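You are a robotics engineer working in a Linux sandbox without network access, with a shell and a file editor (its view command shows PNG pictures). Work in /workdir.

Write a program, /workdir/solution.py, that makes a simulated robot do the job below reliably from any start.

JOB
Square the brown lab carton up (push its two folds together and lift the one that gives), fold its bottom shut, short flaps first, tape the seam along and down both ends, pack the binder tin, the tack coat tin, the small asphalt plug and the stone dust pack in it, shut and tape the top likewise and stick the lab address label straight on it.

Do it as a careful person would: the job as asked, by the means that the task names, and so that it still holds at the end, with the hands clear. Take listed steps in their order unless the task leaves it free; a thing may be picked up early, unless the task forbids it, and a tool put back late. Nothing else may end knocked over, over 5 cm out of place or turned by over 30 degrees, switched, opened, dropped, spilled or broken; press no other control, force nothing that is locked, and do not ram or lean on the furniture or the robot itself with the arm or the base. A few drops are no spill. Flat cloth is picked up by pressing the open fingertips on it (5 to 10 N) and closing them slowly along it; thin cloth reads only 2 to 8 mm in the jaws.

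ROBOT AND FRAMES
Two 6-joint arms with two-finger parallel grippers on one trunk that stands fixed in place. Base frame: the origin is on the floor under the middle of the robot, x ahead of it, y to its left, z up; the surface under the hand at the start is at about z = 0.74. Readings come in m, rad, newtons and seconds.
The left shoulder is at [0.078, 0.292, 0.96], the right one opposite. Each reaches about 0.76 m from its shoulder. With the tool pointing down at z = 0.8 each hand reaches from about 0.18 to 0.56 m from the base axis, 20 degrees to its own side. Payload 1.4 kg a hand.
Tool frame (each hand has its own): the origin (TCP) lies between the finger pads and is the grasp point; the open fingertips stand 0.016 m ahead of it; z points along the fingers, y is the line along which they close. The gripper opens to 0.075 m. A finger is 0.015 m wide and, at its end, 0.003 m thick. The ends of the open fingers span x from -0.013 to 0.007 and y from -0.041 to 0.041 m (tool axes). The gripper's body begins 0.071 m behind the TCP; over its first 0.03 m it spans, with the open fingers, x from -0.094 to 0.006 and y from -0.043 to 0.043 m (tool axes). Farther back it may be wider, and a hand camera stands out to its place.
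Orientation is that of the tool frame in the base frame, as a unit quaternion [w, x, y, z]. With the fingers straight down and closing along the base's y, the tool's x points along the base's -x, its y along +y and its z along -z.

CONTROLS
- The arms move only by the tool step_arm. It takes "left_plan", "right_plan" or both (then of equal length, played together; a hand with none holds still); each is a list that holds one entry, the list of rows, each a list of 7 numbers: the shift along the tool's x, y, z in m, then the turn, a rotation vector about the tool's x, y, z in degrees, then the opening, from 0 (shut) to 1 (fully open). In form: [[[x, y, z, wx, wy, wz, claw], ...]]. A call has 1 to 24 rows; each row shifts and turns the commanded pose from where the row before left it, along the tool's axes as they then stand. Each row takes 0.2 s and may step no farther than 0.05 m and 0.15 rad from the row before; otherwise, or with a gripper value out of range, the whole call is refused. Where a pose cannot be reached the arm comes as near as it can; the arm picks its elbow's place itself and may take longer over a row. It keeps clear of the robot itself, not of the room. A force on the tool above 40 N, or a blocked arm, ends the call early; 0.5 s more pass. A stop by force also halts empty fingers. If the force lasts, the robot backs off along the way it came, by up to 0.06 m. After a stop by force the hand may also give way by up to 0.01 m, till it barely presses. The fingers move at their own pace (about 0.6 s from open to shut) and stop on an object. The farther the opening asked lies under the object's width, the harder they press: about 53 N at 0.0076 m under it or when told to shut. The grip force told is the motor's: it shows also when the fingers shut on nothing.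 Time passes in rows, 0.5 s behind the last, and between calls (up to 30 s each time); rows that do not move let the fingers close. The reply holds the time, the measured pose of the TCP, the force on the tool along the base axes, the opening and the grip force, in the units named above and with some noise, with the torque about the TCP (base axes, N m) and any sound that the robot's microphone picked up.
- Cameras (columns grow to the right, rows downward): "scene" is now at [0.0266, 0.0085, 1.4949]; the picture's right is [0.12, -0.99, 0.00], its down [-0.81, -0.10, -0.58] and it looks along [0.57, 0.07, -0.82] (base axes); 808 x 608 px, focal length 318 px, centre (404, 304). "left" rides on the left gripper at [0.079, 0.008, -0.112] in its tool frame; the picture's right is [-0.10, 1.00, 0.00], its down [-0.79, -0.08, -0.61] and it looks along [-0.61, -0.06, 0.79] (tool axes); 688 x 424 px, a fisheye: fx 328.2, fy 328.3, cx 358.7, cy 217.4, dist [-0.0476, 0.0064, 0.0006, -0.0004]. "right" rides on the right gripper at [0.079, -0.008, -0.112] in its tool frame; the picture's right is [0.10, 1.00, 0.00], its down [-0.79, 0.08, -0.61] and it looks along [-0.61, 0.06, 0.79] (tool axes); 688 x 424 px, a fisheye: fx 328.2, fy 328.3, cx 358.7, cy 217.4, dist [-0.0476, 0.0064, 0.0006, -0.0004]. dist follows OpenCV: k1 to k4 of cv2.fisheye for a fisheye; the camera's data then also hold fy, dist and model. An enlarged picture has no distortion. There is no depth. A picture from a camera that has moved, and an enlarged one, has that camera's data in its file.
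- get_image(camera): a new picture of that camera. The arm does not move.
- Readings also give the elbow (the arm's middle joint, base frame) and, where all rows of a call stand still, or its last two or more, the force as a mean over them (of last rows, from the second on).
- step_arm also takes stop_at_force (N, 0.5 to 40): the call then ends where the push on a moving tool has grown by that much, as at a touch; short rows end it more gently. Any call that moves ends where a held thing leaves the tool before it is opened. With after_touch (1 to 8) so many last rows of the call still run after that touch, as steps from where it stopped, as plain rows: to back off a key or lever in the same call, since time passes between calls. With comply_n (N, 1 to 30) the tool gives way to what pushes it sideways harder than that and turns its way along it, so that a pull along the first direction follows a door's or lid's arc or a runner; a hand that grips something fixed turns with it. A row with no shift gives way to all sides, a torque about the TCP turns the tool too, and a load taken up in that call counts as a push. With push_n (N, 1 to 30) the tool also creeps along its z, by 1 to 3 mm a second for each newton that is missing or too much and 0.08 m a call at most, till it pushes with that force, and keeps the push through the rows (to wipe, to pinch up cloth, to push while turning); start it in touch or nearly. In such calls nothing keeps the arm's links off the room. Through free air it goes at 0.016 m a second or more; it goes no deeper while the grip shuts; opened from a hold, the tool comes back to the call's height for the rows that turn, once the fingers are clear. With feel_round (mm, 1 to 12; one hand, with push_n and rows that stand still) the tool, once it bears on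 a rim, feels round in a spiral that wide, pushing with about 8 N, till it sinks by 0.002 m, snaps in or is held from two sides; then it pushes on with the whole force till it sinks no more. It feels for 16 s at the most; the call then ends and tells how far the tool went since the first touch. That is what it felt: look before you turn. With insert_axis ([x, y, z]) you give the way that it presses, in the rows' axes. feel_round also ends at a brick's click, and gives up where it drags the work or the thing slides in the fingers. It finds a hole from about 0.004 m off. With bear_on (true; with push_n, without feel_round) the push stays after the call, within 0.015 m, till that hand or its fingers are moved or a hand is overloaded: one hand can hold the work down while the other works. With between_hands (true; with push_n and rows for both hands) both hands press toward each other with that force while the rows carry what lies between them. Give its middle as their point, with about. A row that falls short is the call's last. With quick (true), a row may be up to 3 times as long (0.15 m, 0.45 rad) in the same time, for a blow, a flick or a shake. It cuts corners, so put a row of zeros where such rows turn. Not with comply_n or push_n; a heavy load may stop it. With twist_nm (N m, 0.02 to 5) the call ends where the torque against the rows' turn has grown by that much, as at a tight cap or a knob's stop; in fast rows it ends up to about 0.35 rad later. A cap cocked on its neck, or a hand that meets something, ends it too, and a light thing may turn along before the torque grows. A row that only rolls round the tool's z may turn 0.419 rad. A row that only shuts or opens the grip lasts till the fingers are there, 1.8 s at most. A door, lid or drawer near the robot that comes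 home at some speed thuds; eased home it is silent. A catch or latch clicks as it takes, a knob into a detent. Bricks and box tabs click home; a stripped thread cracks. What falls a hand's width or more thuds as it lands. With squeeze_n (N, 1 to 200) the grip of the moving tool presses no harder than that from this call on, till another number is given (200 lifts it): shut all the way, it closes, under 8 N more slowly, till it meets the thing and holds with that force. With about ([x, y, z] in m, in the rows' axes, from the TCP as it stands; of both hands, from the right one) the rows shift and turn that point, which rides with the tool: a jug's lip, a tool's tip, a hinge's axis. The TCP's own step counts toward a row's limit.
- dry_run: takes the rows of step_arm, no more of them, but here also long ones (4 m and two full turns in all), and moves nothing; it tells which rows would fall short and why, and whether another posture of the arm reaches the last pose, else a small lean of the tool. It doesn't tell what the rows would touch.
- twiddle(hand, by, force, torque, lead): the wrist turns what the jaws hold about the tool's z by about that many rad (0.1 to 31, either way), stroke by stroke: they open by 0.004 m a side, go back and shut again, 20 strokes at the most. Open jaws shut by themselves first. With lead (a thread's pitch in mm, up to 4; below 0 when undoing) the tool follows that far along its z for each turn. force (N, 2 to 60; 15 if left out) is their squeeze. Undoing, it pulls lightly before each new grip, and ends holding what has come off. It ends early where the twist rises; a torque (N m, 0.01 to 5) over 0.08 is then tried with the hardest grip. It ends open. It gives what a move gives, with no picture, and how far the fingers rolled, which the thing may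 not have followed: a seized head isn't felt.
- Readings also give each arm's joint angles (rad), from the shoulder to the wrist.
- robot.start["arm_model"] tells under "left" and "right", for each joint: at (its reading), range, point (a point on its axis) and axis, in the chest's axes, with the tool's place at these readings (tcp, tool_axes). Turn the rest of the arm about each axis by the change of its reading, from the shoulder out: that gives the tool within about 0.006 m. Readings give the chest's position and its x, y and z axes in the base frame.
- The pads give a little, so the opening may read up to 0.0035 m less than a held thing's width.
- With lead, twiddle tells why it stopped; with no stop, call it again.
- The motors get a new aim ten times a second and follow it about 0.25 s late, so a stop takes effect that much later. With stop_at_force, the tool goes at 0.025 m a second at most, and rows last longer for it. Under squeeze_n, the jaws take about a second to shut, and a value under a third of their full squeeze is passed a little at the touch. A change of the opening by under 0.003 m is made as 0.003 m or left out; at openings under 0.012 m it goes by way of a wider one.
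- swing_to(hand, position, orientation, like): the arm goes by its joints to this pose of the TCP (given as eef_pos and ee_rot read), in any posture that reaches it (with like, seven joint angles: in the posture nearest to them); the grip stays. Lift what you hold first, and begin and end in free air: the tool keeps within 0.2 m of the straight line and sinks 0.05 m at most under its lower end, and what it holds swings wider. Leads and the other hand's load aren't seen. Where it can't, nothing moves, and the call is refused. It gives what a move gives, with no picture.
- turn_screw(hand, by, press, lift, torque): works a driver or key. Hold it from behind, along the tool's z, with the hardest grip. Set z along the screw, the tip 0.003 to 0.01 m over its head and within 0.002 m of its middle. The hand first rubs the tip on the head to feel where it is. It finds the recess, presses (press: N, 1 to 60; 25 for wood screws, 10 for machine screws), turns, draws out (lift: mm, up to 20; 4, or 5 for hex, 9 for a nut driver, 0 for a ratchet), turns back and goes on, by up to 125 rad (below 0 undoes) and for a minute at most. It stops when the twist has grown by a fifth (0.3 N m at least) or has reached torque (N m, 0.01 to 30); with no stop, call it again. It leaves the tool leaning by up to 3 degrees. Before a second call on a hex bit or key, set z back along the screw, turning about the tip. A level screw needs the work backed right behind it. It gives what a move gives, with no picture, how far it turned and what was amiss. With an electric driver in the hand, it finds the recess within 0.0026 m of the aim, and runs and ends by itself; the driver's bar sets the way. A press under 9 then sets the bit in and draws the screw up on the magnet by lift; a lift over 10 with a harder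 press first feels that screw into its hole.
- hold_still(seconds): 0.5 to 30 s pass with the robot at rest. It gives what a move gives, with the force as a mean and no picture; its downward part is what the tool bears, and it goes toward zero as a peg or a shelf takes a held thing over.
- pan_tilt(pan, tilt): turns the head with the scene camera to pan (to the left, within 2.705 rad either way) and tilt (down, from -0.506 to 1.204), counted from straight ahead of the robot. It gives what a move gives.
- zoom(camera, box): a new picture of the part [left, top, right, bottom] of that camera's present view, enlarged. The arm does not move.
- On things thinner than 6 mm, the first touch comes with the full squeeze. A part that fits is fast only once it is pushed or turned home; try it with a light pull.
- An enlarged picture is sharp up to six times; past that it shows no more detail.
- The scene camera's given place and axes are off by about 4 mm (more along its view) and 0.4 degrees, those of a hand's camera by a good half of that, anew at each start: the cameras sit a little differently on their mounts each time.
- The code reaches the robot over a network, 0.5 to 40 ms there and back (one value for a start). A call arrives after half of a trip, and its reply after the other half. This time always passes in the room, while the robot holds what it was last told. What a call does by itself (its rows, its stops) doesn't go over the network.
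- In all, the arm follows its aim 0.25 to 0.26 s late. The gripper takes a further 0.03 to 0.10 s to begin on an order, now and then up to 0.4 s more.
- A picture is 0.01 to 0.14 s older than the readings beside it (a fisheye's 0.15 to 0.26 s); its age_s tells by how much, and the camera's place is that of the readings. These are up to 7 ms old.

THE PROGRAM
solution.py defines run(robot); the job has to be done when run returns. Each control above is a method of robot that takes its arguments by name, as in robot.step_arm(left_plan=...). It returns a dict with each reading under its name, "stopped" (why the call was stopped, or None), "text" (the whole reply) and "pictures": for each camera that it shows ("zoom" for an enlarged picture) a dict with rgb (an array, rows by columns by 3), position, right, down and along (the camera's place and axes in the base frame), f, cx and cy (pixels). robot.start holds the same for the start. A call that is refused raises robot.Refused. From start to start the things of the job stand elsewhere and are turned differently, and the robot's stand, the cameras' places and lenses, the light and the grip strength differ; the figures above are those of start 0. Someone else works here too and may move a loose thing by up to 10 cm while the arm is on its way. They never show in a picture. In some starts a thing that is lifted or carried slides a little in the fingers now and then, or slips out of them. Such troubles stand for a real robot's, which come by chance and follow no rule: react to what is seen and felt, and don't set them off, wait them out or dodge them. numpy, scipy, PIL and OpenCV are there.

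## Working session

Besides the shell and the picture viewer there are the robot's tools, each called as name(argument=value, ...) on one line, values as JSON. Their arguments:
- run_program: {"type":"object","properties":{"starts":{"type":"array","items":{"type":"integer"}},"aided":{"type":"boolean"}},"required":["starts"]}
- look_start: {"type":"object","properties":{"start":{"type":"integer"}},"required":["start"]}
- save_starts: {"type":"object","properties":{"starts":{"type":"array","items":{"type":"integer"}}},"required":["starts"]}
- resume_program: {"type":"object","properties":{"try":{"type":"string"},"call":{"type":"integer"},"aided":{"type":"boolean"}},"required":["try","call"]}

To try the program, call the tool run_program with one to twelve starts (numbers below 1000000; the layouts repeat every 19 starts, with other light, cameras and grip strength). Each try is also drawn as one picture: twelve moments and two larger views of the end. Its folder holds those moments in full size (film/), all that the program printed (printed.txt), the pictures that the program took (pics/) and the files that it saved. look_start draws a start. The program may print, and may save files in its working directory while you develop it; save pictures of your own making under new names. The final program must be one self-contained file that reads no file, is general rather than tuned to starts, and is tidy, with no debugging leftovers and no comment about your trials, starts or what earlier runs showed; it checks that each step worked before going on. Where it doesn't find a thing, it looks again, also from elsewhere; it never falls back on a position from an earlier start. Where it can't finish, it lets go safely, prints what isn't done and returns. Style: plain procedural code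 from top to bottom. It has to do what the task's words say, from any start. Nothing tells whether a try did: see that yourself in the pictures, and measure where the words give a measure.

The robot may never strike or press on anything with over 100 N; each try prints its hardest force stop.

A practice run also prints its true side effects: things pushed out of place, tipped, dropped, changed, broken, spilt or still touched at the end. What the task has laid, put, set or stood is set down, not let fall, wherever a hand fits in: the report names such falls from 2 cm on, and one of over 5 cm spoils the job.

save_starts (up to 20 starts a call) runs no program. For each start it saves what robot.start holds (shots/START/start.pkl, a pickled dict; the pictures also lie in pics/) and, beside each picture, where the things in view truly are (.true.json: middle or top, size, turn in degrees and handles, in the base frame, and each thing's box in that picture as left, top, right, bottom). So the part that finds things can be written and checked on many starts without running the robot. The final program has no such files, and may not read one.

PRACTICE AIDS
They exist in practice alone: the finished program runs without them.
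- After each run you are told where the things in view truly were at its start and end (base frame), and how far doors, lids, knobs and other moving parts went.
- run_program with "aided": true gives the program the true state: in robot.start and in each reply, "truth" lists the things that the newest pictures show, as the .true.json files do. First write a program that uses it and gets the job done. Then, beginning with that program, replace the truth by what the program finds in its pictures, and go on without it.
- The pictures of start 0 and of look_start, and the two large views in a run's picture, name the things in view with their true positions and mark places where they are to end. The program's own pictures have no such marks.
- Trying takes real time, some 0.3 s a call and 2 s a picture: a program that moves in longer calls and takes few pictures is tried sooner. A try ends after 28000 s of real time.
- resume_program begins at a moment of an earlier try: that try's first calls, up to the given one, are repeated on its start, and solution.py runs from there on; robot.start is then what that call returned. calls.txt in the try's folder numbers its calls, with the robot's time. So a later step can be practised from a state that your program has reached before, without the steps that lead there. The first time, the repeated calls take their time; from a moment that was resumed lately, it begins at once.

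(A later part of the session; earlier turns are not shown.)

```bash
cd /workdir; cat src/00* src/10_base.py src/20_shapes.py 2>/dev/null
```

```text
"""Square up the lab carton, tape its bottom, pack it, tape its top and label it.

Lengths are in metres, forces in newtons, joint angles in radians and all other angles in degrees.
A pose is a pair of a position and a rotation matrix. The carton's axes are u (along its seam, to
the robot's right) and v (across the seam, away from the robot).
"""
from itertools import product
from types import SimpleNamespace

import cv2
import numpy as np
from scipy.optimize import least_squares
from scipy.spatial import cKDTree
from scipy.spatial.transform import Rotation

X, Y, Z = np.eye(3)
TABLE = 0.74
SIDE = {"left": 1.0, "right": -1.0}
OTHER = {"left": "right", "right": "left"}
OPEN = 0.075

S = SimpleNamespace()  # what is known of the robot and the table


class Trouble(Exception):
    """A step did not work."""


# ---------------------------------------------------------------- geometry

def unit(v):
    return np.asarray(v, float) / np.linalg.norm(v)


def cos(angle):
    return np.cos(np.radians(angle))


def sin(angle):
    return np.sin(np.radians(angle))


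def cross(a, b):
    return np.array([a[1] * b[2] - a[2] * b[1], a[2] * b[0] - a[0] * b[2], a[0] * b[1] - a[1] * b[0]])


def rot(axis, angle):
    x, y, z = unit(axis)
    k = np.array([[0, -z, y], [z, 0, -x], [-y, x, 0]])
    return np.eye(3) + sin(angle) * k + (1 - cos(angle)) * k @ k


def rotvec(R):
    return Rotation.from_matrix(R).as_rotvec()


def turned(vector):
    return Rotation.from_rotvec(vector).as_matrix()


def heading(v):
    return np.degrees(np.arctan2(v[1], v[0]))


def toward(angle):
    return np.array([cos(angle), sin(angle), 0.0])


def level(p, z):
    return np.array([p[0], p[1], z])


def apart(a, b):
    """Distance in the table's plane."""
    return float(np.hypot(a[0] - b[0], a[1] - b[1]))


def between(a, b, share):
    return a[0] + (b[0] - a[0]) * share, a[1] @ turned(rotvec(a[1].T @ b[1]) * share)


def tool(azimuth=0.0, pitch=0.0, roll=0.0, yaw=0.0):
    """Fingers down with the camera toward the robot, then pitched forward, swung left and rolled."""
    return rot(Z, azimuth) @ rot(Y, -pitch) @ np.diag([-1.0, 1, -1]) @ rot(X, -yaw) @ rot(Z, roll)


def axes(x, z):
    return np.column_stack([x, cross(z, x), z])


def leaning(inward, along, angle):
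    """Fingers that point into a wall and lean along it by an angle, the camera toward the wall."""
    return axes(sin(angle) * inward - cos(angle) * along, cos(angle) * inward + sin(angle) * along)


# ---------------------------------------------------------------- the arms' kinematics

LOW = np.array([-2.583, -1.535, 0.035, -1.535, -1.535, -2.059])
HIGH = np.array([2.583, 2.059, 3.054, 1.535, 1.535, 2.059])
UPPER, FORE, FORE_BEND, WRIST, HAND, CRANK = 0.2639, 0.2522, 0.2402, 0.074, 0.1662, 0.044
STIFFNESS = np.array([80, 80, 80, 10, 10, 10.0])  # of the motors, N m per rad
GIVE = np.array([0, 0.0015, 0.0015, 0.012, 0.012, 0.012])  # between motor and link, rad per N m


def base(hand):
    return np.array([0.06, 0.3 * SIDE[hand], 0.96])


def chain(hand, q):
    """The tool's pose, and a point and an axis for each joint."""
    out = np.array([np.cos(q[0]), np.sin(q[0]), 0.0])
    side = np.array([-out[1], out[0], 0.0])
    pitch = q[1] + q[2] + q[3]
    upper, fore, last, below = (out * np.sin(a) + Z * np.cos(a)
                                for a in (q[1], q[1] + q[2] - FORE_BEND, pitch, pitch + np.pi / 2))
    shoulder = base(hand) + 0.02 * out
    elbow = shoulder + UPPER * upper
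    wrist = elbow + FORE * fore
    knuckle = wrist + WRIST * last
    z = last * np.cos(q[4]) + side * np.sin(q[4])
    x = below * np.cos(q[5]) + cross(z, below) * np.sin(q[5])
    return ((knuckle + HAND * z + CRANK * x, axes(x, z)),
            np.array([base(hand), shoulder, elbow, wrist, knuckle, knuckle]),
            np.array([Z, side, side, side, -below, z]))


def forward(hand, q):
    return chain(hand, q)[0]


def inverse(hand, pose):
    """Joint angles for a pose; beyond its reach the arm is left stretched."""
    p, R = pose
    x, z = R[:, 0], R[:, 2]
    knuckle = p - HAND * z - CRANK * x - base(hand)
    azimuth = np.arctan2(knuckle[1], knuckle[0])
    out = np.array([np.cos(azimuth), np.sin(azimuth), 0.0])
    yaw = np.arcsin(np.clip(z[1] * out[0] - z[0] * out[1], -1, 1))
    pitch = (np.arctan2(z @ out, z[2]) + np.pi / 4) % (2 * np.pi) - np.pi / 4
    below = out * np.cos(pitch) - Z * np.sin(pitch)
    roll = np.arctan2(x @ cross(z, below), x @ below)
    a, b = knuckle @ out - 0.02 - WRIST * np.sin(pitch), knuckle[2] - WRIST * np.cos(pitch)
    bend = np.arccos(np.clip((a * a + b * b - UPPER ** 2 - FORE ** 2) / (2 * UPPER * FORE), -1, 1))
    shoulder = np.arctan2(a, b) - np.arctan2(FORE * np.sin(bend), UPPER + FORE * np.cos(bend))
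    return np.array([azimuth, shoulder, bend + FORE_BEND, pitch - shoulder - bend - FORE_BEND, yaw, roll])


def levers(hand, q, point):
    """How a point on the hand moves with each joint, a row per joint."""
    _, origins, pivots = chain(hand, q)
    return np.cross(pivots, point - origins)


def sag(hand, q):
    """How far each link hangs off its motor under the arm's own weight."""
    (p, R), origins, pivots = chain(hand, q)
    centres = np.array([origins[1:3].mean(0), origins[2:4].mean(0), origins[4], p + R @ [-0.03, 0, -0.1]])
    carried = np.array([[1, 1, .35, .65]] * 2 + [[0, 1, .35, .65], [0, 0, .35, .65]] + [[0, 0, 0, .65]] * 2)
    moments = carried @ centres - carried.sum(1)[:, None] * origins
    return -9.81 * GIVE * (pivots[:, 0] * moments[:, 1] - pivots[:, 1] * moments[:, 0])


def true_pose(hand, q, error):
    """Where the tool is when the motors read q, given the six joints' and the base's errors."""
    p, R = forward(hand, q + error[:6] + sag(hand, q))
    return p + error[6:9], R


def motor_angles(hand, pose):
    """What the motors must read for the tool to be truly at a pose."""
    q = inverse(hand, (pose[0] - S.error[hand][6:9], pose[1]))
    return q - S.error[hand][:6] - sag(hand, q)


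def freedom(hand, pose):
    """How far the nearest joint is from its limit; below zero the pose is out of reach."""
    q = inverse(hand, (pose[0] - S.error[hand][6:9], pose[1]))
    stretch = 0.5 * (q[2] - FORE_BEND - 0.15)
    q = q - S.error[hand][:6]
    return min((q - LOW).min(), (HIGH - q).min(), stretch)


def pushing(hand, pose, force, point=None):
    """The aim that makes the soft arm, resting at a pose, push with a force at a point (the fingertips)."""
    point = tip_of(pose) if point is None else point
    q = inverse(hand, pose)
    return forward(hand, q + levers(hand, q, point) @ force * (1 / STIFFNESS + GIVE))


def tip_of(pose):
    return pose[0] + 0.016 * pose[1][:, 2]


def tip_at(point, R, offset=(0, 0, 0)):
    """The pose that puts the fingertips, or a spot beside them in tool axes, at a point."""
    return point - R @ (np.asarray(offset) + 0.016 * Z), R


def moved(pose, shift):
    return pose[0] + shift, pose[1]


# ---------------------------------------------------------------- shapes of the things

ITEMS = {"binder tin": ("red", (0.0275, 0.0275, 0.018)),
         "tack coat tin": ("blue", (0.0275, 0.0275, 0.018)),
         "small asphalt plug": ("dark", (0.0255, 0.0255, 0.019)),
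         "stone dust pack": ("green", (0.0375, 0.025, 0.017))}
PACK = "stone dust pack"
POSTER = np.array([0.42, 0.3])
POSTER_LEAN = 30.0
LABEL = np.array([0.114, 0.076])
LABEL_Z = 0.815
GUN_Z = 0.769
GUN_HUB = np.array([0.036, 0.009, 0.0])
GUN_ROLLER = np.array([0.142, -0.0505, 0.0])
LONG, SHORT, WALL, FLAP, BOARD = 0.25, 0.17, 0.101, 0.086, 0.004


def part(centre, R, half, round_=False):
    """A box, or a cylinder about its third axis."""
    return SimpleNamespace(centre=np.asarray(centre, float), R=R, half=np.asarray(half, float), round=round_)


def placed(parts, p, R):
    return [part(p + R @ a.centre, R @ a.R, a.half, a.round) for a in parts]


BOX_CORNERS = np.array(list(product((-1, 1), repeat=3)), float)
RIM_POINTS = np.array([[cos(a), sin(a), z] for a in range(0, 360, 15) for z in (-1, 1)])


def corners(a):
    return a.centre + ((RIM_POINTS if a.round else BOX_CORNERS) * a.half) @ a.R.T


def stacked(parts):
    return tuple(np.array([getattr(a, field) for a in parts]) for field in ("centre", "R", "half", "round"))


def gaps(stack, points):
    """From each point to the nearest of the stacked parts, below zero inside it."""
    centres, turns, halves, round_ = stack
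    d = np.abs((points - centres[:, None]) @ turns)
    d[round_, :, 0], d[round_, :, 1] = np.hypot(d[round_, :, 0], d[round_, :, 1]), 0
    x, y, z = np.moveaxis(d - halves[:, None], -1, 0)
    deepest = np.maximum(np.maximum(x, y), z)
    return np.where(deepest < 0, deepest, np.sqrt(sum(np.maximum(a, 0) ** 2 for a in (x, y, z)))).min(0)


def skin(parts, spacing=0.02):
    """Points spread over the surfaces of parts."""
    points = []
    for a in parts:
        if a.round:
            points.append(np.vstack([corners(a), a.centre + a.R[:, 2] * a.half[2], a.centre - a.R[:, 2] * a.half[2]]))
        else:
            grid = np.array(list(product(*(np.linspace(-1, 1, int(2 * h / spacing) + 2) for h in a.half))))
            points.append(a.centre + (grid[np.abs(grid).max(1) == 1] * a.half) @ a.R.T)
    return np.vstack(points)


GUN = [part(GUN_HUB, np.eye(3), (0.054, 0.054, 0.026), True),
       part((-0.092, -0.018, 0), np.eye(3), (0.063, 0.011, 0.016)),
       part(GUN_ROLLER, np.eye(3), (0.013, 0.013, 0.026), True),
       part((0.108, -0.022, 0), rot(Z, -40), (0.032, 0.01, 0.026)),
       part((-0.03, 0, -0.028), np.eye(3), (0.025, 0.033, 0.001))]


def carton_parts(centre, R, fold=90.0, upper=(0, 0, 0, 0), lower=(0, 0, 0, 0)):
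    """Walls and flaps. R holds u, the way across and the way up the tube; the flaps' angles are
    those of the left, right, near and far one, 0 when open and 90 when shut."""
    slant = toward(fold)
    walls = ((-LONG / 2 * X, slant, SHORT, 1), (LONG / 2 * X, slant, SHORT, -1),
             (-SHORT / 2 * slant, X, LONG, -1), (SHORT / 2 * slant, X, LONG, 1))
    parts = []
    for k, (middle, along, length, sense) in enumerate(walls):
        out = sense * cross(Z, along)
        middle = middle + BOARD / 2 * out
        parts.append(part(middle, axes(along, Z), (length / 2, BOARD / 2, WALL / 2)))
        for up, angles in ((Z, upper), (-Z, lower)):
            way = cos(angles[k]) * up - sin(angles[k]) * out
            hinge = middle + (WALL / 2 - BOARD * (length == SHORT)) * up
            parts.append(part(hinge + FLAP / 2 * way, axes(along, way), (length / 2 - 0.003, BOARD / 2, FLAP / 2)))
    return placed(parts, centre, R)


def carton_centre(thing):
    height = {"lying": BOARD + SHORT / 2 * sin(thing.fold), "on flaps": WALL / 2 + FLAP, "upright": WALL / 2 + 0.002}
    return level(thing.at, TABLE + height[thing.stance])


def shape(name, thing):
    """The parts of a thing that stands at thing.at, turned by thing.yaw."""
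    R = rot(Z, thing.yaw)
    if name == "carton":
        R = R @ rot(X, 90) if thing.stance == "lying" else R
        return carton_parts(carton_centre(thing), R, thing.fold, thing.upper, thing.lower)
    if name == "gun":
        return placed(GUN, level(thing.at, GUN_Z), R)
    if name == "label":
        return [part(level(thing.at, LABEL_Z), R, (*LABEL / 2, 0.0005))]
    if name == "feeder":
        return [part(level(thing.at, TABLE + 0.0375), R, (0.059, 0.06, 0.0375))]
    if name == "poster":
        R = R @ rot(Y, thing.lean)
        return [part(level(thing.at, TABLE + 0.002) + POSTER[1] / 2 * R[:, 2], R, (0.0005, *POSTER / 2))]
    half = ITEMS[name][1]
    return [part(level(thing.at, TABLE + half[2]), R, half, name != PACK)]


def changed(thing, **changes):
    return SimpleNamespace(**{**vars(thing), **changes})


def wedge(sense):
    """Points on one shut finger."""
    rows = [np.linspace([0.007 + 0.009 * s, sense * thick, 0.016 - 0.058 * s],
                        [-0.008 - 0.052 * s, sense * thick, 0.016 - 0.058 * s], 2 + int(3 * s))
            for s in np.linspace(0, 1, 5) for thick in (0, 0.003 + 0.023 * s)]
    return np.vstack(rows + [skin([part((-0.037, sense * 0.014, -0.054), np.eye(3), (0.055, 0.014, 0.008))], 0.03)])


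FINGERS = (wedge(1), wedge(-1))
HAND_BLOCKS = [skin([part(centre, np.eye(3), half)], 0.03) for centre, half in (
    ((-0.038, 0, -0.068), (0.058, 0.045, 0.012)), ((-0.055, 0, -0.108), (0.045, 0.035, 0.028)),
    ((-0.043, 0, -0.168), (0.043, 0.042, 0.032)), ((0.085, 0, -0.12), (0.015, 0.02, 0.015)),
    ((0.035, 0, -0.12), (0.035, 0.005, 0.005)))]


def hand_blocks(width):
    """The hand as clouds of points in tool axes, each one convex."""
    return [FINGERS[0] + width / 2 * Y, FINGERS[1] - width / 2 * Y] + HAND_BLOCKS
```

```bash
cd /workdir; cat src/24_room.py src/26_motion.py
```

```text
# ---------------------------------------------------------------- room for the arms

BODY = [part((-0.055, 0, 0.43), np.eye(3), (0.2, 0.45, 0.43)), part((0, 0, 0.8), np.eye(3), (0.055, 0.055, 0.8), True),
        *(part(level(base(hand), 0.8), np.eye(3), (0.06, 0.06, 0.16), True) for hand in SIDE)]
HAND_CLOUDS = {}


def obstacles(ignore=(), **supposed):
    """All solid parts, stacked for gaps(); things can be left out, or supposed to be elsewhere."""
    things = {**S.things, **supposed}
    parts = BODY + [a for name, thing in things.items() if name not in ignore for a in shape(name, thing)]
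    if "table" not in ignore:
        parts = parts + [part((0.7, 0, TABLE - 0.3), np.eye(3), (0.6, 1.0, 0.3))]
    return stacked(parts)


def arm_cloud(hand, pose, opening=None):
    """Balls that cover the hand, its load and the forearm: centres and radii. Also the joints' places."""
    opening = round(S.claw[hand] if opening is None else opening, 3)
    if opening not in HAND_CLOUDS:
        HAND_CLOUDS[opening] = np.vstack(hand_blocks(opening))
    points = HAND_CLOUDS[opening]
    if S.held[hand]:
        points = np.vstack([points, S.held[hand].skin])
    joints = chain(hand, inverse(hand, pose))[1]
    links = np.vstack([np.linspace(joints[2], joints[3], 8), np.linspace(joints[3], joints[4], 3)[1:]])
    return np.vstack([pose[0] + points @ pose[1].T, links]), np.r_[np.zeros(len(points)), np.full(10, 0.036)], joints


def room(hand, pose, world, opening=None):
    """How far the arm stays from the obstacles and from itself; below zero also out of its reach."""
    free = 0.4 * freedom(hand, pose)
    if free < 0:
        return free
    points, radii, joints = arm_cloud(hand, pose, opening)
    bone = unit(joints[2] - joints[1])
    near = points[:-10] - joints[1]
    own = np.linalg.norm(near - np.clip(near @ bone, 0, UPPER)[:, None] * bone, axis=1).min() - 0.035
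    return min(free, own, (gaps(world, points) - radii).min())


def spacing(name, thing):
    """How far a thing would stay from the other things and the robot's body."""
    return gaps(obstacles([name, "table"]), skin(shape(name, thing), 0.03)).min()


def between_arms(poses, openings=None):
    (a, ra, _), (b, rb, _) = (arm_cloud(hand, poses[hand], openings and openings[hand]) for hand in SIDE)
    reach, nearest = cKDTree(b).query(a)
    back, origin = cKDTree(a).query(b[-10:])
    return min((reach - ra - rb[nearest]).min(), (back - ra[origin] - rb[-10:]).min()) - 0.02


def roomiest(options, measure, enough=0.012):
    """The first option whose measures are all large enough, or else the one whose least is largest."""
    best, most = None, -np.inf
    for option in options:
        least = np.inf
        for value in measure(option):
            least = min(least, value)
            if least <= most:
                break
        if least >= enough:
            return option, least
        if least > most:
            best, most = option, least
    return best, most


def rows_between(a, b, step, turn):
    angle = np.arccos(np.clip((np.trace(a[1].T @ b[1]) - 1) / 2, -1, 1))
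    return max(1, int(np.ceil(max(np.linalg.norm(b[0] - a[0]) / step, angle / turn) - 1e-6)))


def joint_path(hand, a, b):
    start, end = inverse(hand, a), inverse(hand, b)
    probe = [forward(hand, start + (end - start) * s) for s in np.linspace(0, 1, 5)]
    count = 4 * max(rows_between(*pair, 0.004, 0.013) for pair in zip(probe, probe[1:])) // 10 + 1
    return [forward(hand, start + (end - start) * (k + 1) / count) for k in range(count - 1)] + [b]


def route(hand, start, goal, other=None):
    """A path that keeps clear of everything, and of the other arm if its pose is given; else None."""
    world = obstacles()

    def clearance(pose):
        free = room(hand, pose, world)
        return free if other is None or free < 0 else min(free, between_arms({hand: pose, OTHER[hand]: other}))

    ends = [(end[0], clearance(end) - 0.004) for end in (start, goal)]

    def leg(a, b):
        path = joint_path(hand, a, b)
        for pose in path[len(path) // 2::-4] + path[len(path) // 2::4] + path:
            if clearance(pose) < min(0.02, *(free + 0.2 * np.linalg.norm(pose[0] - p) for p, free in ends)):
                return None
        return path

    def exits(end):
        shifts = (0.06 * Z, -0.07 * end[1][:, 2], 0.14 * Z, 0.08 * (Z + SIDE[hand] * Y), 0.1 * SIDE[hand] * Y)
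        return [end] + [moved(end, shift) for shift in shifts if leg(end, moved(end, shift))]

    if direct := leg(start, goal):
        return direct
    outs, ins = exits(start), exits(goal)
    for a, b in sorted(product(range(len(outs)), range(len(ins))), key=sum)[1:]:
        if middle := leg(outs[a], ins[b]):
            return (joint_path(hand, start, outs[a]) if a else []) + middle + (joint_path(hand, ins[b], goal) if b else [])
    chance, centre = np.random.default_rng(0), (inverse(hand, start) + inverse(hand, goal)) / 2
    for k in range(400):
        via = forward(hand, np.clip(centre + chance.normal(size=6) * (0.25 + k / 400), LOW + 0.15, HIGH - 0.15))
        if clearance(via) > 0.03:
            first = next((joint_path(hand, start, a) + path for a in outs if (path := leg(a, via))), None)
            last = first and next((path + joint_path(hand, b, goal) for b in ins if (path := leg(via, b))), None)
            if last:
                return first + last
    return None


# ---------------------------------------------------------------- driving the arms

PARK = {hand: (np.array([0.2, 0.52 * side, 1.05]), tool(55 * side, 10)) for hand, side in SIDE.items()}


def ask(control, **arguments):
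    reply = getattr(S.robot, control)(**arguments)
    if "left_eef_pos" in reply:
        S.reply = reply
    S.heard += " ".join(line for line in reply["text"].split("\n") if line.startswith("heard"))
    return reply


def wait(seconds):
    for _ in range(int(np.ceil(seconds / 30))):
        ask("hold_still", seconds=seconds / np.ceil(seconds / 30))


def read_pose(reply, hand):
    return np.array(reply[hand + "_eef_pos"]), Rotation.from_quat(np.roll(reply[hand + "_ee_rot"], -1)).as_matrix()


def burden(hand, q):
    """The torques that the load in a hand puts on the joints."""
    if not S.held[hand]:
        return np.zeros(6)
    p, R = forward(hand, q)
    return -S.held[hand].weight * levers(hand, q, p + R @ S.held[hand].centre)[:, 2]


def pose(hand):
    """Where the tool truly is."""
    q = inverse(hand, read_pose(S.reply, hand))
    return true_pose(hand, q + burden(hand, q) * GIVE, S.error[hand])


def tip(hand):
    return tip_of(pose(hand))


def width(hand):
    return S.reply[hand + "_grip_width"]


def command(hand, aim):
    q = motor_angles(hand, aim)
    return forward(hand, np.clip(q - burden(hand, q) * (1 / STIFFNESS + GIVE), LOW + 0.01, HIGH - 0.01))


def take_stock():
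    """After a stop the robot holds the pose that it has got to."""
    for hand in SIDE:
        S.sent[hand], S.aim[hand] = read_pose(S.reply, hand), pose(hand)
        S.unsure.add(hand)


def play(paths, **options):
    """Send a pose per row for each hand. Only a stop that the options ask for is no trouble."""
    rows = {hand: [] for hand in paths}
    for k in range(max(map(len, paths.values()))):
        aims = {hand: path[min(k, len(path) - 1)] for hand, path in paths.items()}
        goals = {hand: command(hand, aim) for hand, aim in aims.items()}
        count = max(rows_between(S.sent[hand], goal, 0.049, 0.148) for hand, goal in goals.items())
        for hand, goal in goals.items():
            (p, R), whole = S.sent[hand], S.sent[hand]
            for q, Q in (between(whole, goal, (i + 1) / count) for i in range(count)):
                rows[hand].append([*(R.T @ (q - p)).tolist(), *np.degrees(rotvec(R.T @ Q)).tolist(), S.claw[hand] / OPEN])
                p, R = q, Q
            S.sent[hand], S.aim[hand] = goal, aims[hand]
    for k in range(0, max(map(len, rows.values())), 24):
        reply = ask("step_arm", **{hand + "_plan": [plan[k:k + 24]] for hand, plan in rows.items()}, **options)
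        short = [line for line in reply["text"].split("\n") if "out of reach" in line or "would meet" in line]
        if reply["stopped"] or short:
            take_stock()
            if "stop_at_force" in options and not short:
                return True
            raise Trouble(f"the move was stopped: {reply['stopped'] or short[0]}")
    return False


def move(ways, step=0.01, turn=0.08, **options):
    """Both hands in step, in straight lines through their lists of poses."""
    paths, last = {hand: [] for hand in ways}, dict(S.aim)
    for poses in zip(*ways.values()):
        count = max(rows_between(last[hand], goal, step, turn) for hand, goal in zip(ways, poses))
        for hand, goal in zip(ways, poses):
            paths[hand] += [between(last[hand], goal, (k + 1) / count) for k in range(count)]
            last[hand] = goal
    return play(paths, **options)


def together(*stops):
    """Ways for move() from poses that the hands are to pass at the same time."""
    return {hand: [stop[hand] for stop in stops] for hand in stops[0]}


def shift(hand, by, step=0.01, **options):
    return move({hand: [moved(S.aim[hand], by)]}, step, **options)


def grip(hand, opening, **options):
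    S.claw[hand] = opening
    play({hand: [S.aim[hand]] * 4}, **options)


def settle(goals, tolerance=0.0012):
    """Nudge the aims until the soft arms have truly got to these poses."""
    for _ in range(4):
        misses = {hand: (goal[0] - pose(hand)[0], goal[1] @ pose(hand)[1].T) for hand, goal in goals.items()}
        nudges = {hand: [(S.aim[hand][0] + way, turn @ S.aim[hand][1])] for hand, (way, turn) in misses.items()
                  if np.abs(way).max() > tolerance}
        if not nudges:
            return
        if max(np.linalg.norm(way) for way, _ in misses.values()) > 0.03:
            raise Trouble("a hand is held up")
        move(nudges, 0.02)


def touch_down(hand, depth):
    """Lower a hand until it bears on something; gives where the fingertips are then."""
    if not shift(hand, -depth * Z, 0.002, stop_at_force=10):
        raise Trouble("nothing was felt under the hand")
    return tip(hand)


def travel(goals, opening=None):
    """Through free air to a pose for one or both hands, together if they can't meet."""
    for hand in S.unsure & set(goals):
        if room(hand, S.aim[hand], obstacles()) > 0.015:
            p, R = S.sent[hand] = command(hand, S.aim[hand])
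            ask("swing_to", hand=hand, position=p.tolist(), orientation=np.roll(Rotation.from_matrix(R).as_quat(), 1).tolist())
            S.unsure.discard(hand)
    for hand in goals:
        if opening is not None and not S.held[hand]:
            S.claw[hand] = opening
    if len(goals) == 2:
        paths = {hand: route(hand, S.aim[hand], goal) for hand, goal in goals.items()}
        if all(paths.values()):
            least = min(0.02, between_arms(S.aim) - 0.005, between_arms(goals) - 0.005)
            if all(between_arms({hand: path[min(k, len(path) - 1)] for hand, path in paths.items()}) > least
                   for k in range(max(map(len, paths.values())))):
                return play(paths)
    for order in (list(goals), list(goals)[::-1])[:len(goals)]:
        places, paths = dict(S.aim), {}
        for hand in order:
            paths[hand], places[hand] = route(hand, places[hand], goals[hand], places[OTHER[hand]]), goals[hand]
        if all(paths.values()):
            return [play({hand: paths[hand]}) for hand in order]
    raise Trouble("no free way was found for the arm")


def park(*hands):
    away = {hand: PARK[hand] for hand in hands or SIDE if np.linalg.norm(S.aim[hand][0] - PARK[hand][0]) > 0.005}
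    if away:
        travel(away)
```

```bash
cd /workdir; cat src/30_pictures.py src/40_finding.py
```

```text
# ---------------------------------------------------------------- pictures

def project(picture, points):
    x, y, z = np.moveaxis((points - picture.position) @ picture.R, -1, 0)
    if picture.dist is None:
        scale = 1 / np.maximum(z, 1e-3)
    else:
        radius = np.hypot(x, y) + 1e-12
        angle = np.arctan2(radius, z)
        scale = angle * np.polyval([*picture.dist[::-1], 1], angle ** 2) / radius
    return np.stack([x * scale, y * scale], -1) * picture.f + picture.middle


def rays(picture, pixels):
    """Lines of sight of a picture without distortion."""
    flat = (np.asarray(pixels, float) - picture.middle) / picture.f
    return np.concatenate([flat, np.ones_like(flat[..., :1])], -1) @ picture.R.T


def meet(picture, sight, point, normal):
    """Where lines of sight meet a plane."""
    return picture.position + sight * ((point - picture.position) @ normal / (sight @ normal))[..., None]


def sample(picture, image, points):
    pixels = project(picture, points).astype(np.float32)
    return cv2.remap(image, pixels[..., 0], pixels[..., 1], cv2.INTER_LINEAR)


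def developed(reply, key, camera):
    """A picture of a reply, with the camera's place as the robot tells it."""
    data = reply["pictures"][key]
    R = Rotation.from_matrix(np.column_stack([data["right"], data["down"], data["along"]])).as_matrix()
    picture = SimpleNamespace(camera=camera, rgb=np.asarray(data["rgb"]), f=data["f"], dist=data.get("dist"),
                              middle=np.array([data["cx"], data["cy"]]) - 0.5, told=(np.array(data["position"]), R))
    if camera != "scene":
        p, held = read_pose(S.reply, camera)
        picture.q = inverse(camera, (p, held))
        picture.mount = held.T @ (picture.told[0] - p), held.T @ R
    return corrected(picture, S.error)


def corrected(picture, errors):
    """The picture with its camera where it truly was."""
    error = errors[picture.camera]
    if picture.camera == "scene":
        return changed(picture, position=picture.told[0] + error[:3], R=turned(error[3:]) @ picture.told[1])
    p, R = true_pose(picture.camera, picture.q, error)
    return changed(picture, position=p + R @ (picture.mount[0] + error[9:12]),
                   R=R @ turned(error[12:]) @ picture.mount[1])


def photo(camera):
    return developed(ask("get_image", camera=camera), camera, camera)


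def close_up(point, radius):
    """An enlarged picture of the scene camera round a point."""
    wide = S.overview
    height, width = wide.rgb.shape[:2]
    half = np.clip(radius * wide.f / ((point - wide.position) @ wide.R[:, 2]), height / 12, height / 2 - 1)
    half = np.array([half * width / height, half])
    middle = np.clip(project(wide, point), half, [width, height] - half)
    return developed(ask("zoom", camera="scene", box=[float(a) for a in (*(middle - half), *(middle + half))]),
                     "zoom", "scene")


def aimed(picture, point, radius, size=420):
    """The part of a picture round a point, as seen by a camera without distortion that looks straight at it."""
    along = unit(point - picture.position)
    view = changed(picture, R=axes(unit(cross(picture.R[:, 1], along)), along), dist=None,
                   f=size / 2 * max(np.linalg.norm(point - picture.position) / radius, 0.7),
                   middle=np.full(2, size / 2 - 0.5))
    points = view.position + rays(view, np.moveaxis(np.indices((size, size))[::-1], 0, -1))
    view.rgb = sample(picture, picture.rgb, points)
    view.grey = table_colour(picture)
    return view


def table_colour(picture):
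    """The colour of the bare table in this picture, against which all other colours are judged."""
    grid = np.stack(np.meshgrid(np.arange(0.28, 0.75, 0.005), np.arange(-0.6, 0.6, 0.005), [TABLE]), -1)[:, :, 0]
    pixels = sample(picture, picture.rgb, grid).reshape(-1, 3).astype(float)
    pixels = pixels[(pixels.min(1) > 0.72 * pixels.max(1)) & (pixels.mean(1) > 85) & (pixels.mean(1) < 200)]
    if len(pixels) > 150:
        S.grey[picture.camera] = np.median(pixels, 0)
    return S.grey[picture.camera]


def ramp(values, low, high):
    return np.clip((values - low) / (high - low), 0, 1)


def likeness(rgb, grey, colour):
    """For each pixel, from 0 to 1, how well it fits a named colour."""
    logs = np.log(cv2.GaussianBlur(rgb.astype(np.float32), (0, 0), 1.0) + 4) - np.log(np.float32(grey) + 4)
    red, yellow, light = logs[..., 0] - logs[..., 1], logs[..., 1] - logs[..., 2], logs.mean(-1)
    warm, plain = red + yellow, ramp(np.abs(red) + np.abs(yellow), 0.4, 0.2)
    if colour == "card":
        return ramp(warm, 0.1, 0.4) * ramp(yellow - 0.4 * red, -0.05, 0.05) * ramp(light, -2.2, -1.8)
    if colour == "bare card":
        return ramp(warm, 0.1, 0.4) * ramp(warm, 0.9, 0.7) * ramp(light, -1.6, -1.2)
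    if colour == "gun":
        return ramp(warm, 0.4, 0.8)
    if colour == "red":
        return ramp(red - yellow, 0.15, 0.5)
    if colour == "orange":
        return ramp(yellow, 0.4, 0.55) * ramp(red, 0.25, 0.35)
    if colour == "blue":
        return ramp(-warm, 0.2, 0.6) * ramp(-yellow, 0.05, 0.2)
    if colour == "green":
        return ramp(yellow - red, 0.15, 0.55) * ramp(-red, 0.05, 0.25)
    if colour == "dark":
        return ramp(light, -0.3, -0.6) * ramp(np.abs(warm), 0.7, 0.4)
    if colour == "white":
        return ramp(light, 0.05, 0.25) * plain
    return ramp(light, -0.5, -0.3) * ramp(np.abs(red) + np.abs(yellow), 0.16, 0.1)


def outline(picture, clouds):
    """The mask of the pixels that convex clouds of points cover."""
    mask = np.zeros(picture.rgb.shape[:2], np.uint8)
    for cloud in clouds:
        if picture.dist is None:
            cloud = cloud[(cloud - picture.position) @ picture.R[:, 2] > 0.01]
        if len(cloud) > 2:
            pixels = np.clip(project(picture, cloud), -4000, 4000) * 16
            cv2.fillConvexPoly(mask, cv2.convexHull(pixels.astype(np.int32)), 1, shift=4)
    return mask


def hidden(picture, names=()):
    """The mask of the pixels that the robot, the named things or the picture's border take up."""
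    clouds = [np.array([[x, y, 0.86] for x in np.linspace(-0.1, 0.152, 8) for y in np.linspace(-0.4, 0.4, 9)])]
    for hand in SIDE:
        p, R = pose(hand)
        blocks = hand_blocks(width(hand))
        own = picture.camera == hand
        clouds += [p + block @ R.T for block in (blocks[:3] if own else blocks)]
        if S.held[hand] and S.held[hand].name in names:
            clouds.append(p + S.held[hand].skin @ R.T)
        if not own:
            joints = chain(hand, inverse(hand, (p, R)))[1]
            clouds += [np.vstack([joints[k] + 0.04 * BOX_CORNERS, joints[k + 1] + 0.035 * BOX_CORNERS]) for k in (1, 2, 3)]
    clouds += [corners(a) for name in names if name in S.things for a in shape(name, S.things[name])]
    mask = outline(picture, clouds) | (picture.rgb.max(-1) == 0)
    return cv2.dilate(mask, np.ones((7, 7), np.uint8))


def match(view, colour, parts_for, start, steps, ignore=()):
    """Fit the outline of a shape to the pixels of a colour. Gives the shape's numbers, a score, the
    share of its visible outline that has the colour, and the share of it that is visible."""
    seen = 1 - hidden(view, ignore)
    gain = (2 * likeness(view.rgb, view.grey, colour) - 1) * seen

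    def mask(numbers):
        return outline(view, [corners(a) for a in parts_for(numbers)])

    def score(numbers):
        return cv2.sumElems(cv2.copyTo(gain, mask(numbers)))[0]

    best, steps = np.array(start, float), np.diag(steps)
    steps = steps[steps.any(1)]
    top = score(best)
    for scale in (1, 0.5, 0.25, 0.12, 0.06, 0.03):
        for _ in range(12):
            before = top
            for step in np.vstack([steps, -steps]) * scale:
                value = score(best + step)
                if value > top:
                    best, top = best + step, value
            if top == before:
                break
    whole, visible = int(mask(best).sum()), int((mask(best) & seen).sum())
    return SimpleNamespace(numbers=best, score=top, share=0.5 + 0.5 * top / max(visible, 1), visible=visible / max(whole, 1))


# ---------------------------------------------------------------- finding the things

# colour, height and radius to look at, and how much of the outline must have the colour
LOOKS = {"gun": ("gun", GUN_Z, 0.22, 0.75), "label": ("white", LABEL_Z, 0.11, 0.5),
         "binder tin": ("red", 0.758, 0.08, 0.55), "tack coat tin": ("blue", 0.758, 0.08, 0.55),
         "small asphalt plug": ("dark", 0.759, 0.08, 0.65), PACK: ("green", 0.757, 0.09, 0.4)}
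MAP_STEP = 0.003


def table_map(picture, colour, z, ignore=()):
    """A colour's likeness seen from straight above, and the place of each cell."""
    grid = np.stack(np.meshgrid(np.arange(0.08, 1.1, MAP_STEP), np.arange(-0.9, 0.9, MAP_STEP), [z]), -1)[:, :, 0]
    image = likeness(picture.rgb, table_colour(picture), colour) * (1 - hidden(picture, ignore))
    return sample(picture, image, grid), grid


def blob(picture, colour, z, radius, ignore=()):
    """The place on the table where a colour best fills a disc and not the ring round it."""
    values, grid = table_map(picture, colour, z, ignore)
    front, back, right, left = S.table
    on_table = (grid[..., 0] > front) & (grid[..., 0] < back - 0.03) & (grid[..., 1] > right + 0.03) & (grid[..., 1] < left - 0.03)
    reach = int(1.6 * radius / MAP_STEP)
    distance = np.hypot(*(np.indices((2 * reach + 1,) * 2) - reach)) * MAP_STEP
    disc, ring = distance < radius, (distance > 1.25 * radius) & (distance < 1.6 * radius)
    response = cv2.filter2D(values, -1, np.float32(disc / disc.sum() - ring / ring.sum())) * on_table
    return grid[np.unravel_index(response.argmax(), response.shape)]


def find_table(picture):
    """Front, back, right and left edge. The robot's plate may hide the front one."""
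    values, grid = table_map(picture, "table", TABLE)
    xs, ys = grid[0, :, 0], grid[:, 0, 1]
    depth, span = int(0.7 / MAP_STEP), int(1.4 / MAP_STEP)
    across = np.convolve(values[:, (xs > 0.35) & (xs < 0.75)].mean(1) - 0.3, np.ones(span), "valid")
    right = ys[across.argmax()]
    profile = values[(ys > right + 0.03) & (ys < right + 1.37)].mean(0)
    drop = np.convolve(profile, np.r_[-np.ones(6), np.ones(6)], "same")
    back = xs[depth:][drop[depth:-6].argmax()]
    return np.array([back - 0.7, back, right, right + 1.4])


def find_poster(picture):
    """The instruction sheet that leans at the back of the table."""
    view = aimed(picture, np.array([S.table[0] + 0.53, S.table[2:].mean(), TABLE + 0.12]), 0.42, 600)
    white = likeness(view.rgb, view.grey, "white") * (1 - hidden(view))
    shapes = cv2.findContours(np.uint8(white > 0.5), cv2.RETR_EXTERNAL, cv2.CHAIN_APPROX_SIMPLE)[0]
    inner = [cv2.convexHull(a) for a in shapes if a.min() > 0]
    if not inner:
        raise Trouble("the instruction sheet is not in view")
    view.rgb[:] = view.grey
    cv2.fillConvexPoly(view.rgb, max(inner, key=cv2.contourArea), (1.4 * view.grey).clip(0, 255).tolist())

    def sheet(n):
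        return SimpleNamespace(at=n[:2], yaw=n[2], lean=POSTER_LEAN)

    fit = match(view, "white", lambda n: shape("poster", sheet(n)), [S.table[0] + 0.46, S.table[2:].mean(), 0], [0.03, 0.03, 3])
    if fit.share < 0.85:
        raise Trouble("the instruction sheet is not in view")
    return sheet(fit.numbers)


def refine(name, picture, guess):
    """A small thing's place from one picture, near a guess; None if it isn't seen there."""
    colour, z, radius, need = LOOKS[name]
    view = aimed(picture, level(guess.at, z), radius, 300)
    others = [other for other in S.things if other != name and other != "poster" and (name, other) != ("label", "feeder")]
    turns = [0] if name not in (PACK, "label") else [0, 45, 90, 135] if name == PACK else [-30, 0, 30]
    turning = 8 if name in (PACK, "label", "gun") else 0

    def parts_for(n):
        return shape(name, SimpleNamespace(at=n[:2], yaw=n[2]))[:2]

    fit = max((match(view, colour, parts_for, [*guess.at[:2], guess.yaw + turn], [0.012, 0.012, turning], others)
               for turn in turns), key=lambda fit: fit.share)
    if fit.share > need and fit.visible > (0.2 if name == "gun" else 0.5):
        return SimpleNamespace(at=fit.numbers[:2], yaw=fit.numbers[2])
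    return None


def search(name, picture):
    """A first guess of a small thing's place from a picture of the whole table."""
    colour, z, _, _ = LOOKS[name]
    others = [other for other in S.things if other != name and (name, other) != ("label", "feeder")]
    if name == "label":
        return SimpleNamespace(at=blob(picture, colour, z, 0.048, others), yaw=0.0)
    if name != "gun":
        return SimpleNamespace(at=blob(picture, colour, z, 0.035 if name == PACK else 0.028, others), yaw=0.0)
    hub = blob(picture, "gun", GUN_Z, 0.054, others)
    red = likeness(picture.rgb, table_colour(picture), "red")
    yaws = np.arange(-180, 180, 2.0)
    handle = np.linspace([-0.15, -0.018, 0], [-0.04, -0.018, 0], 12) - GUN_HUB
    yaw = yaws[sample(picture, red, np.array([hub + handle @ rot(Z, a).T for a in yaws])).mean(1).argmax()]
    return SimpleNamespace(at=hub - rot(Z, yaw) @ GUN_HUB, yaw=yaw)


def note(name, thing):
    if name == "label":
        thing.yaw = (thing.yaw + 90) % 180 - 90
        S.things["feeder"] = changed(thing, at=thing.at + 0.026 * toward(thing.yaw)[:2])
    S.things[name] = thing
    return thing


def seen_from_head(name, guess):
    _, z, radius, _ = LOOKS[name]
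    for _ in range(3):
        thing = refine(name, close_up(level(guess.at, z), radius), guess)
        if not thing or apart(thing.at, guess.at) < 0.02:
            return thing
        guess = thing
    return None


def seen_from_hands(name):
    """Search the table with the hands' cameras."""
    for (hand, side), (x, y) in product(SIDE.items(), ((0.55, 0.42), (0.55, 0.15), (0.35, 0.52))):
        stop = next(viewpoints(hand, np.array([x, side * y, TABLE]), unit([-0.3, 0.2 * side, 1]), 0.28, 0.38), None)
        if stop:
            park(OTHER[hand])
            travel({hand: stop})
            picture = photo(hand)
            if thing := refine(name, picture, search(name, picture)):
                return thing
    return None


def locate(name):
    """Find a small thing anew: where it was, elsewhere on the table, or hidden from the head."""
    survey()
    thing = name in S.things and seen_from_head(name, S.things[name])
    thing = thing or seen_from_head(name, search(name, S.overview)) or seen_from_hands(name)
    if not thing:
        raise Trouble(f"the {name} was not found")
    return note(name, thing)


def survey():
    """With the arms out of the way, note the small things that have been moved."""
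    park()
    S.overview = photo("scene")
    for name in [name for name in LOOKS if name in S.things]:
        known = S.things[name]
        thing = refine(name, S.overview, known)
        if not thing or apart(thing.at, known.at) > 0.012:
            guess = search(name, S.overview)
            if apart(guess.at, known.at) < 0.13 and (thing := seen_from_head(name, guess)):
                note(name, thing)


def see_carton(*guesses, fold=False):
    """Fit the carton's place, and its fold angle if asked, and keep the guess that fits best."""
    guesses = guesses or [S.things["carton"]]
    centre = carton_centre(guesses[0])
    view = aimed(close_up(centre, 0.3), centre, 0.34)

    def fitted(guess):
        fit = match(view, "card", lambda n: shape("carton", changed(guess, at=n[:2], yaw=n[2], fold=n[3])),
                    [*guess.at[:2], guess.yaw, guess.fold], [0.016, 0.016, 5, 6 * fold], ["gun"])
        return fit, changed(guess, at=fit.numbers[:2], yaw=fit.numbers[2], fold=fit.numbers[3])

    fit, carton = max(map(fitted, guesses), key=lambda pair: pair[0].score)
    if fit.share < 0.85 or fit.visible < 0.35:
        raise Trouble("the carton is not seen as it should be")
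    return note("carton", carton)


def find_flat_carton():
    values, grid = table_map(S.overview, "bare card", TABLE + 0.012, ["poster", "gun"])
    solid = cv2.morphologyEx(np.uint8(values > 0.5), cv2.MORPH_OPEN, np.ones((7, 7), np.uint8))
    count, labels, stats, _ = cv2.connectedComponentsWithStats(cv2.dilate(solid, np.ones((5, 5), np.uint8)))
    if count < 2:
        raise Trouble("the flat carton is not in view")
    points = grid[labels == 1 + stats[1:, cv2.CC_STAT_AREA].argmax()]
    way = np.linalg.eigh(np.cov(points[:, :2].T))[1][:, 1]
    see_carton(SimpleNamespace(at=points.mean(0)[:2], yaw=heading(way) % 180 - 180, stance="lying", fold=2.0,
                               upper=(0, 0, 0, 0), lower=(0, 0, 0, 0)))


def look_round():
    """Find the table and what the head sees on it."""
    park()
    S.overview, S.things = photo("scene"), {name: S.things[name] for name in S.things if name == "poster"}
    S.table = find_table(S.overview)
    if "poster" not in S.things:
        note("poster", find_poster(S.overview))
    for name in ("gun", "carton", "label", *ITEMS):
        if name == "carton":
            find_flat_carton()
        elif thing := seen_from_head(name, search(name, S.overview)):
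            note(name, thing)


def find_things():
    look_round()
    for name in LOOKS:
        if name not in S.things:
            locate(name)
```

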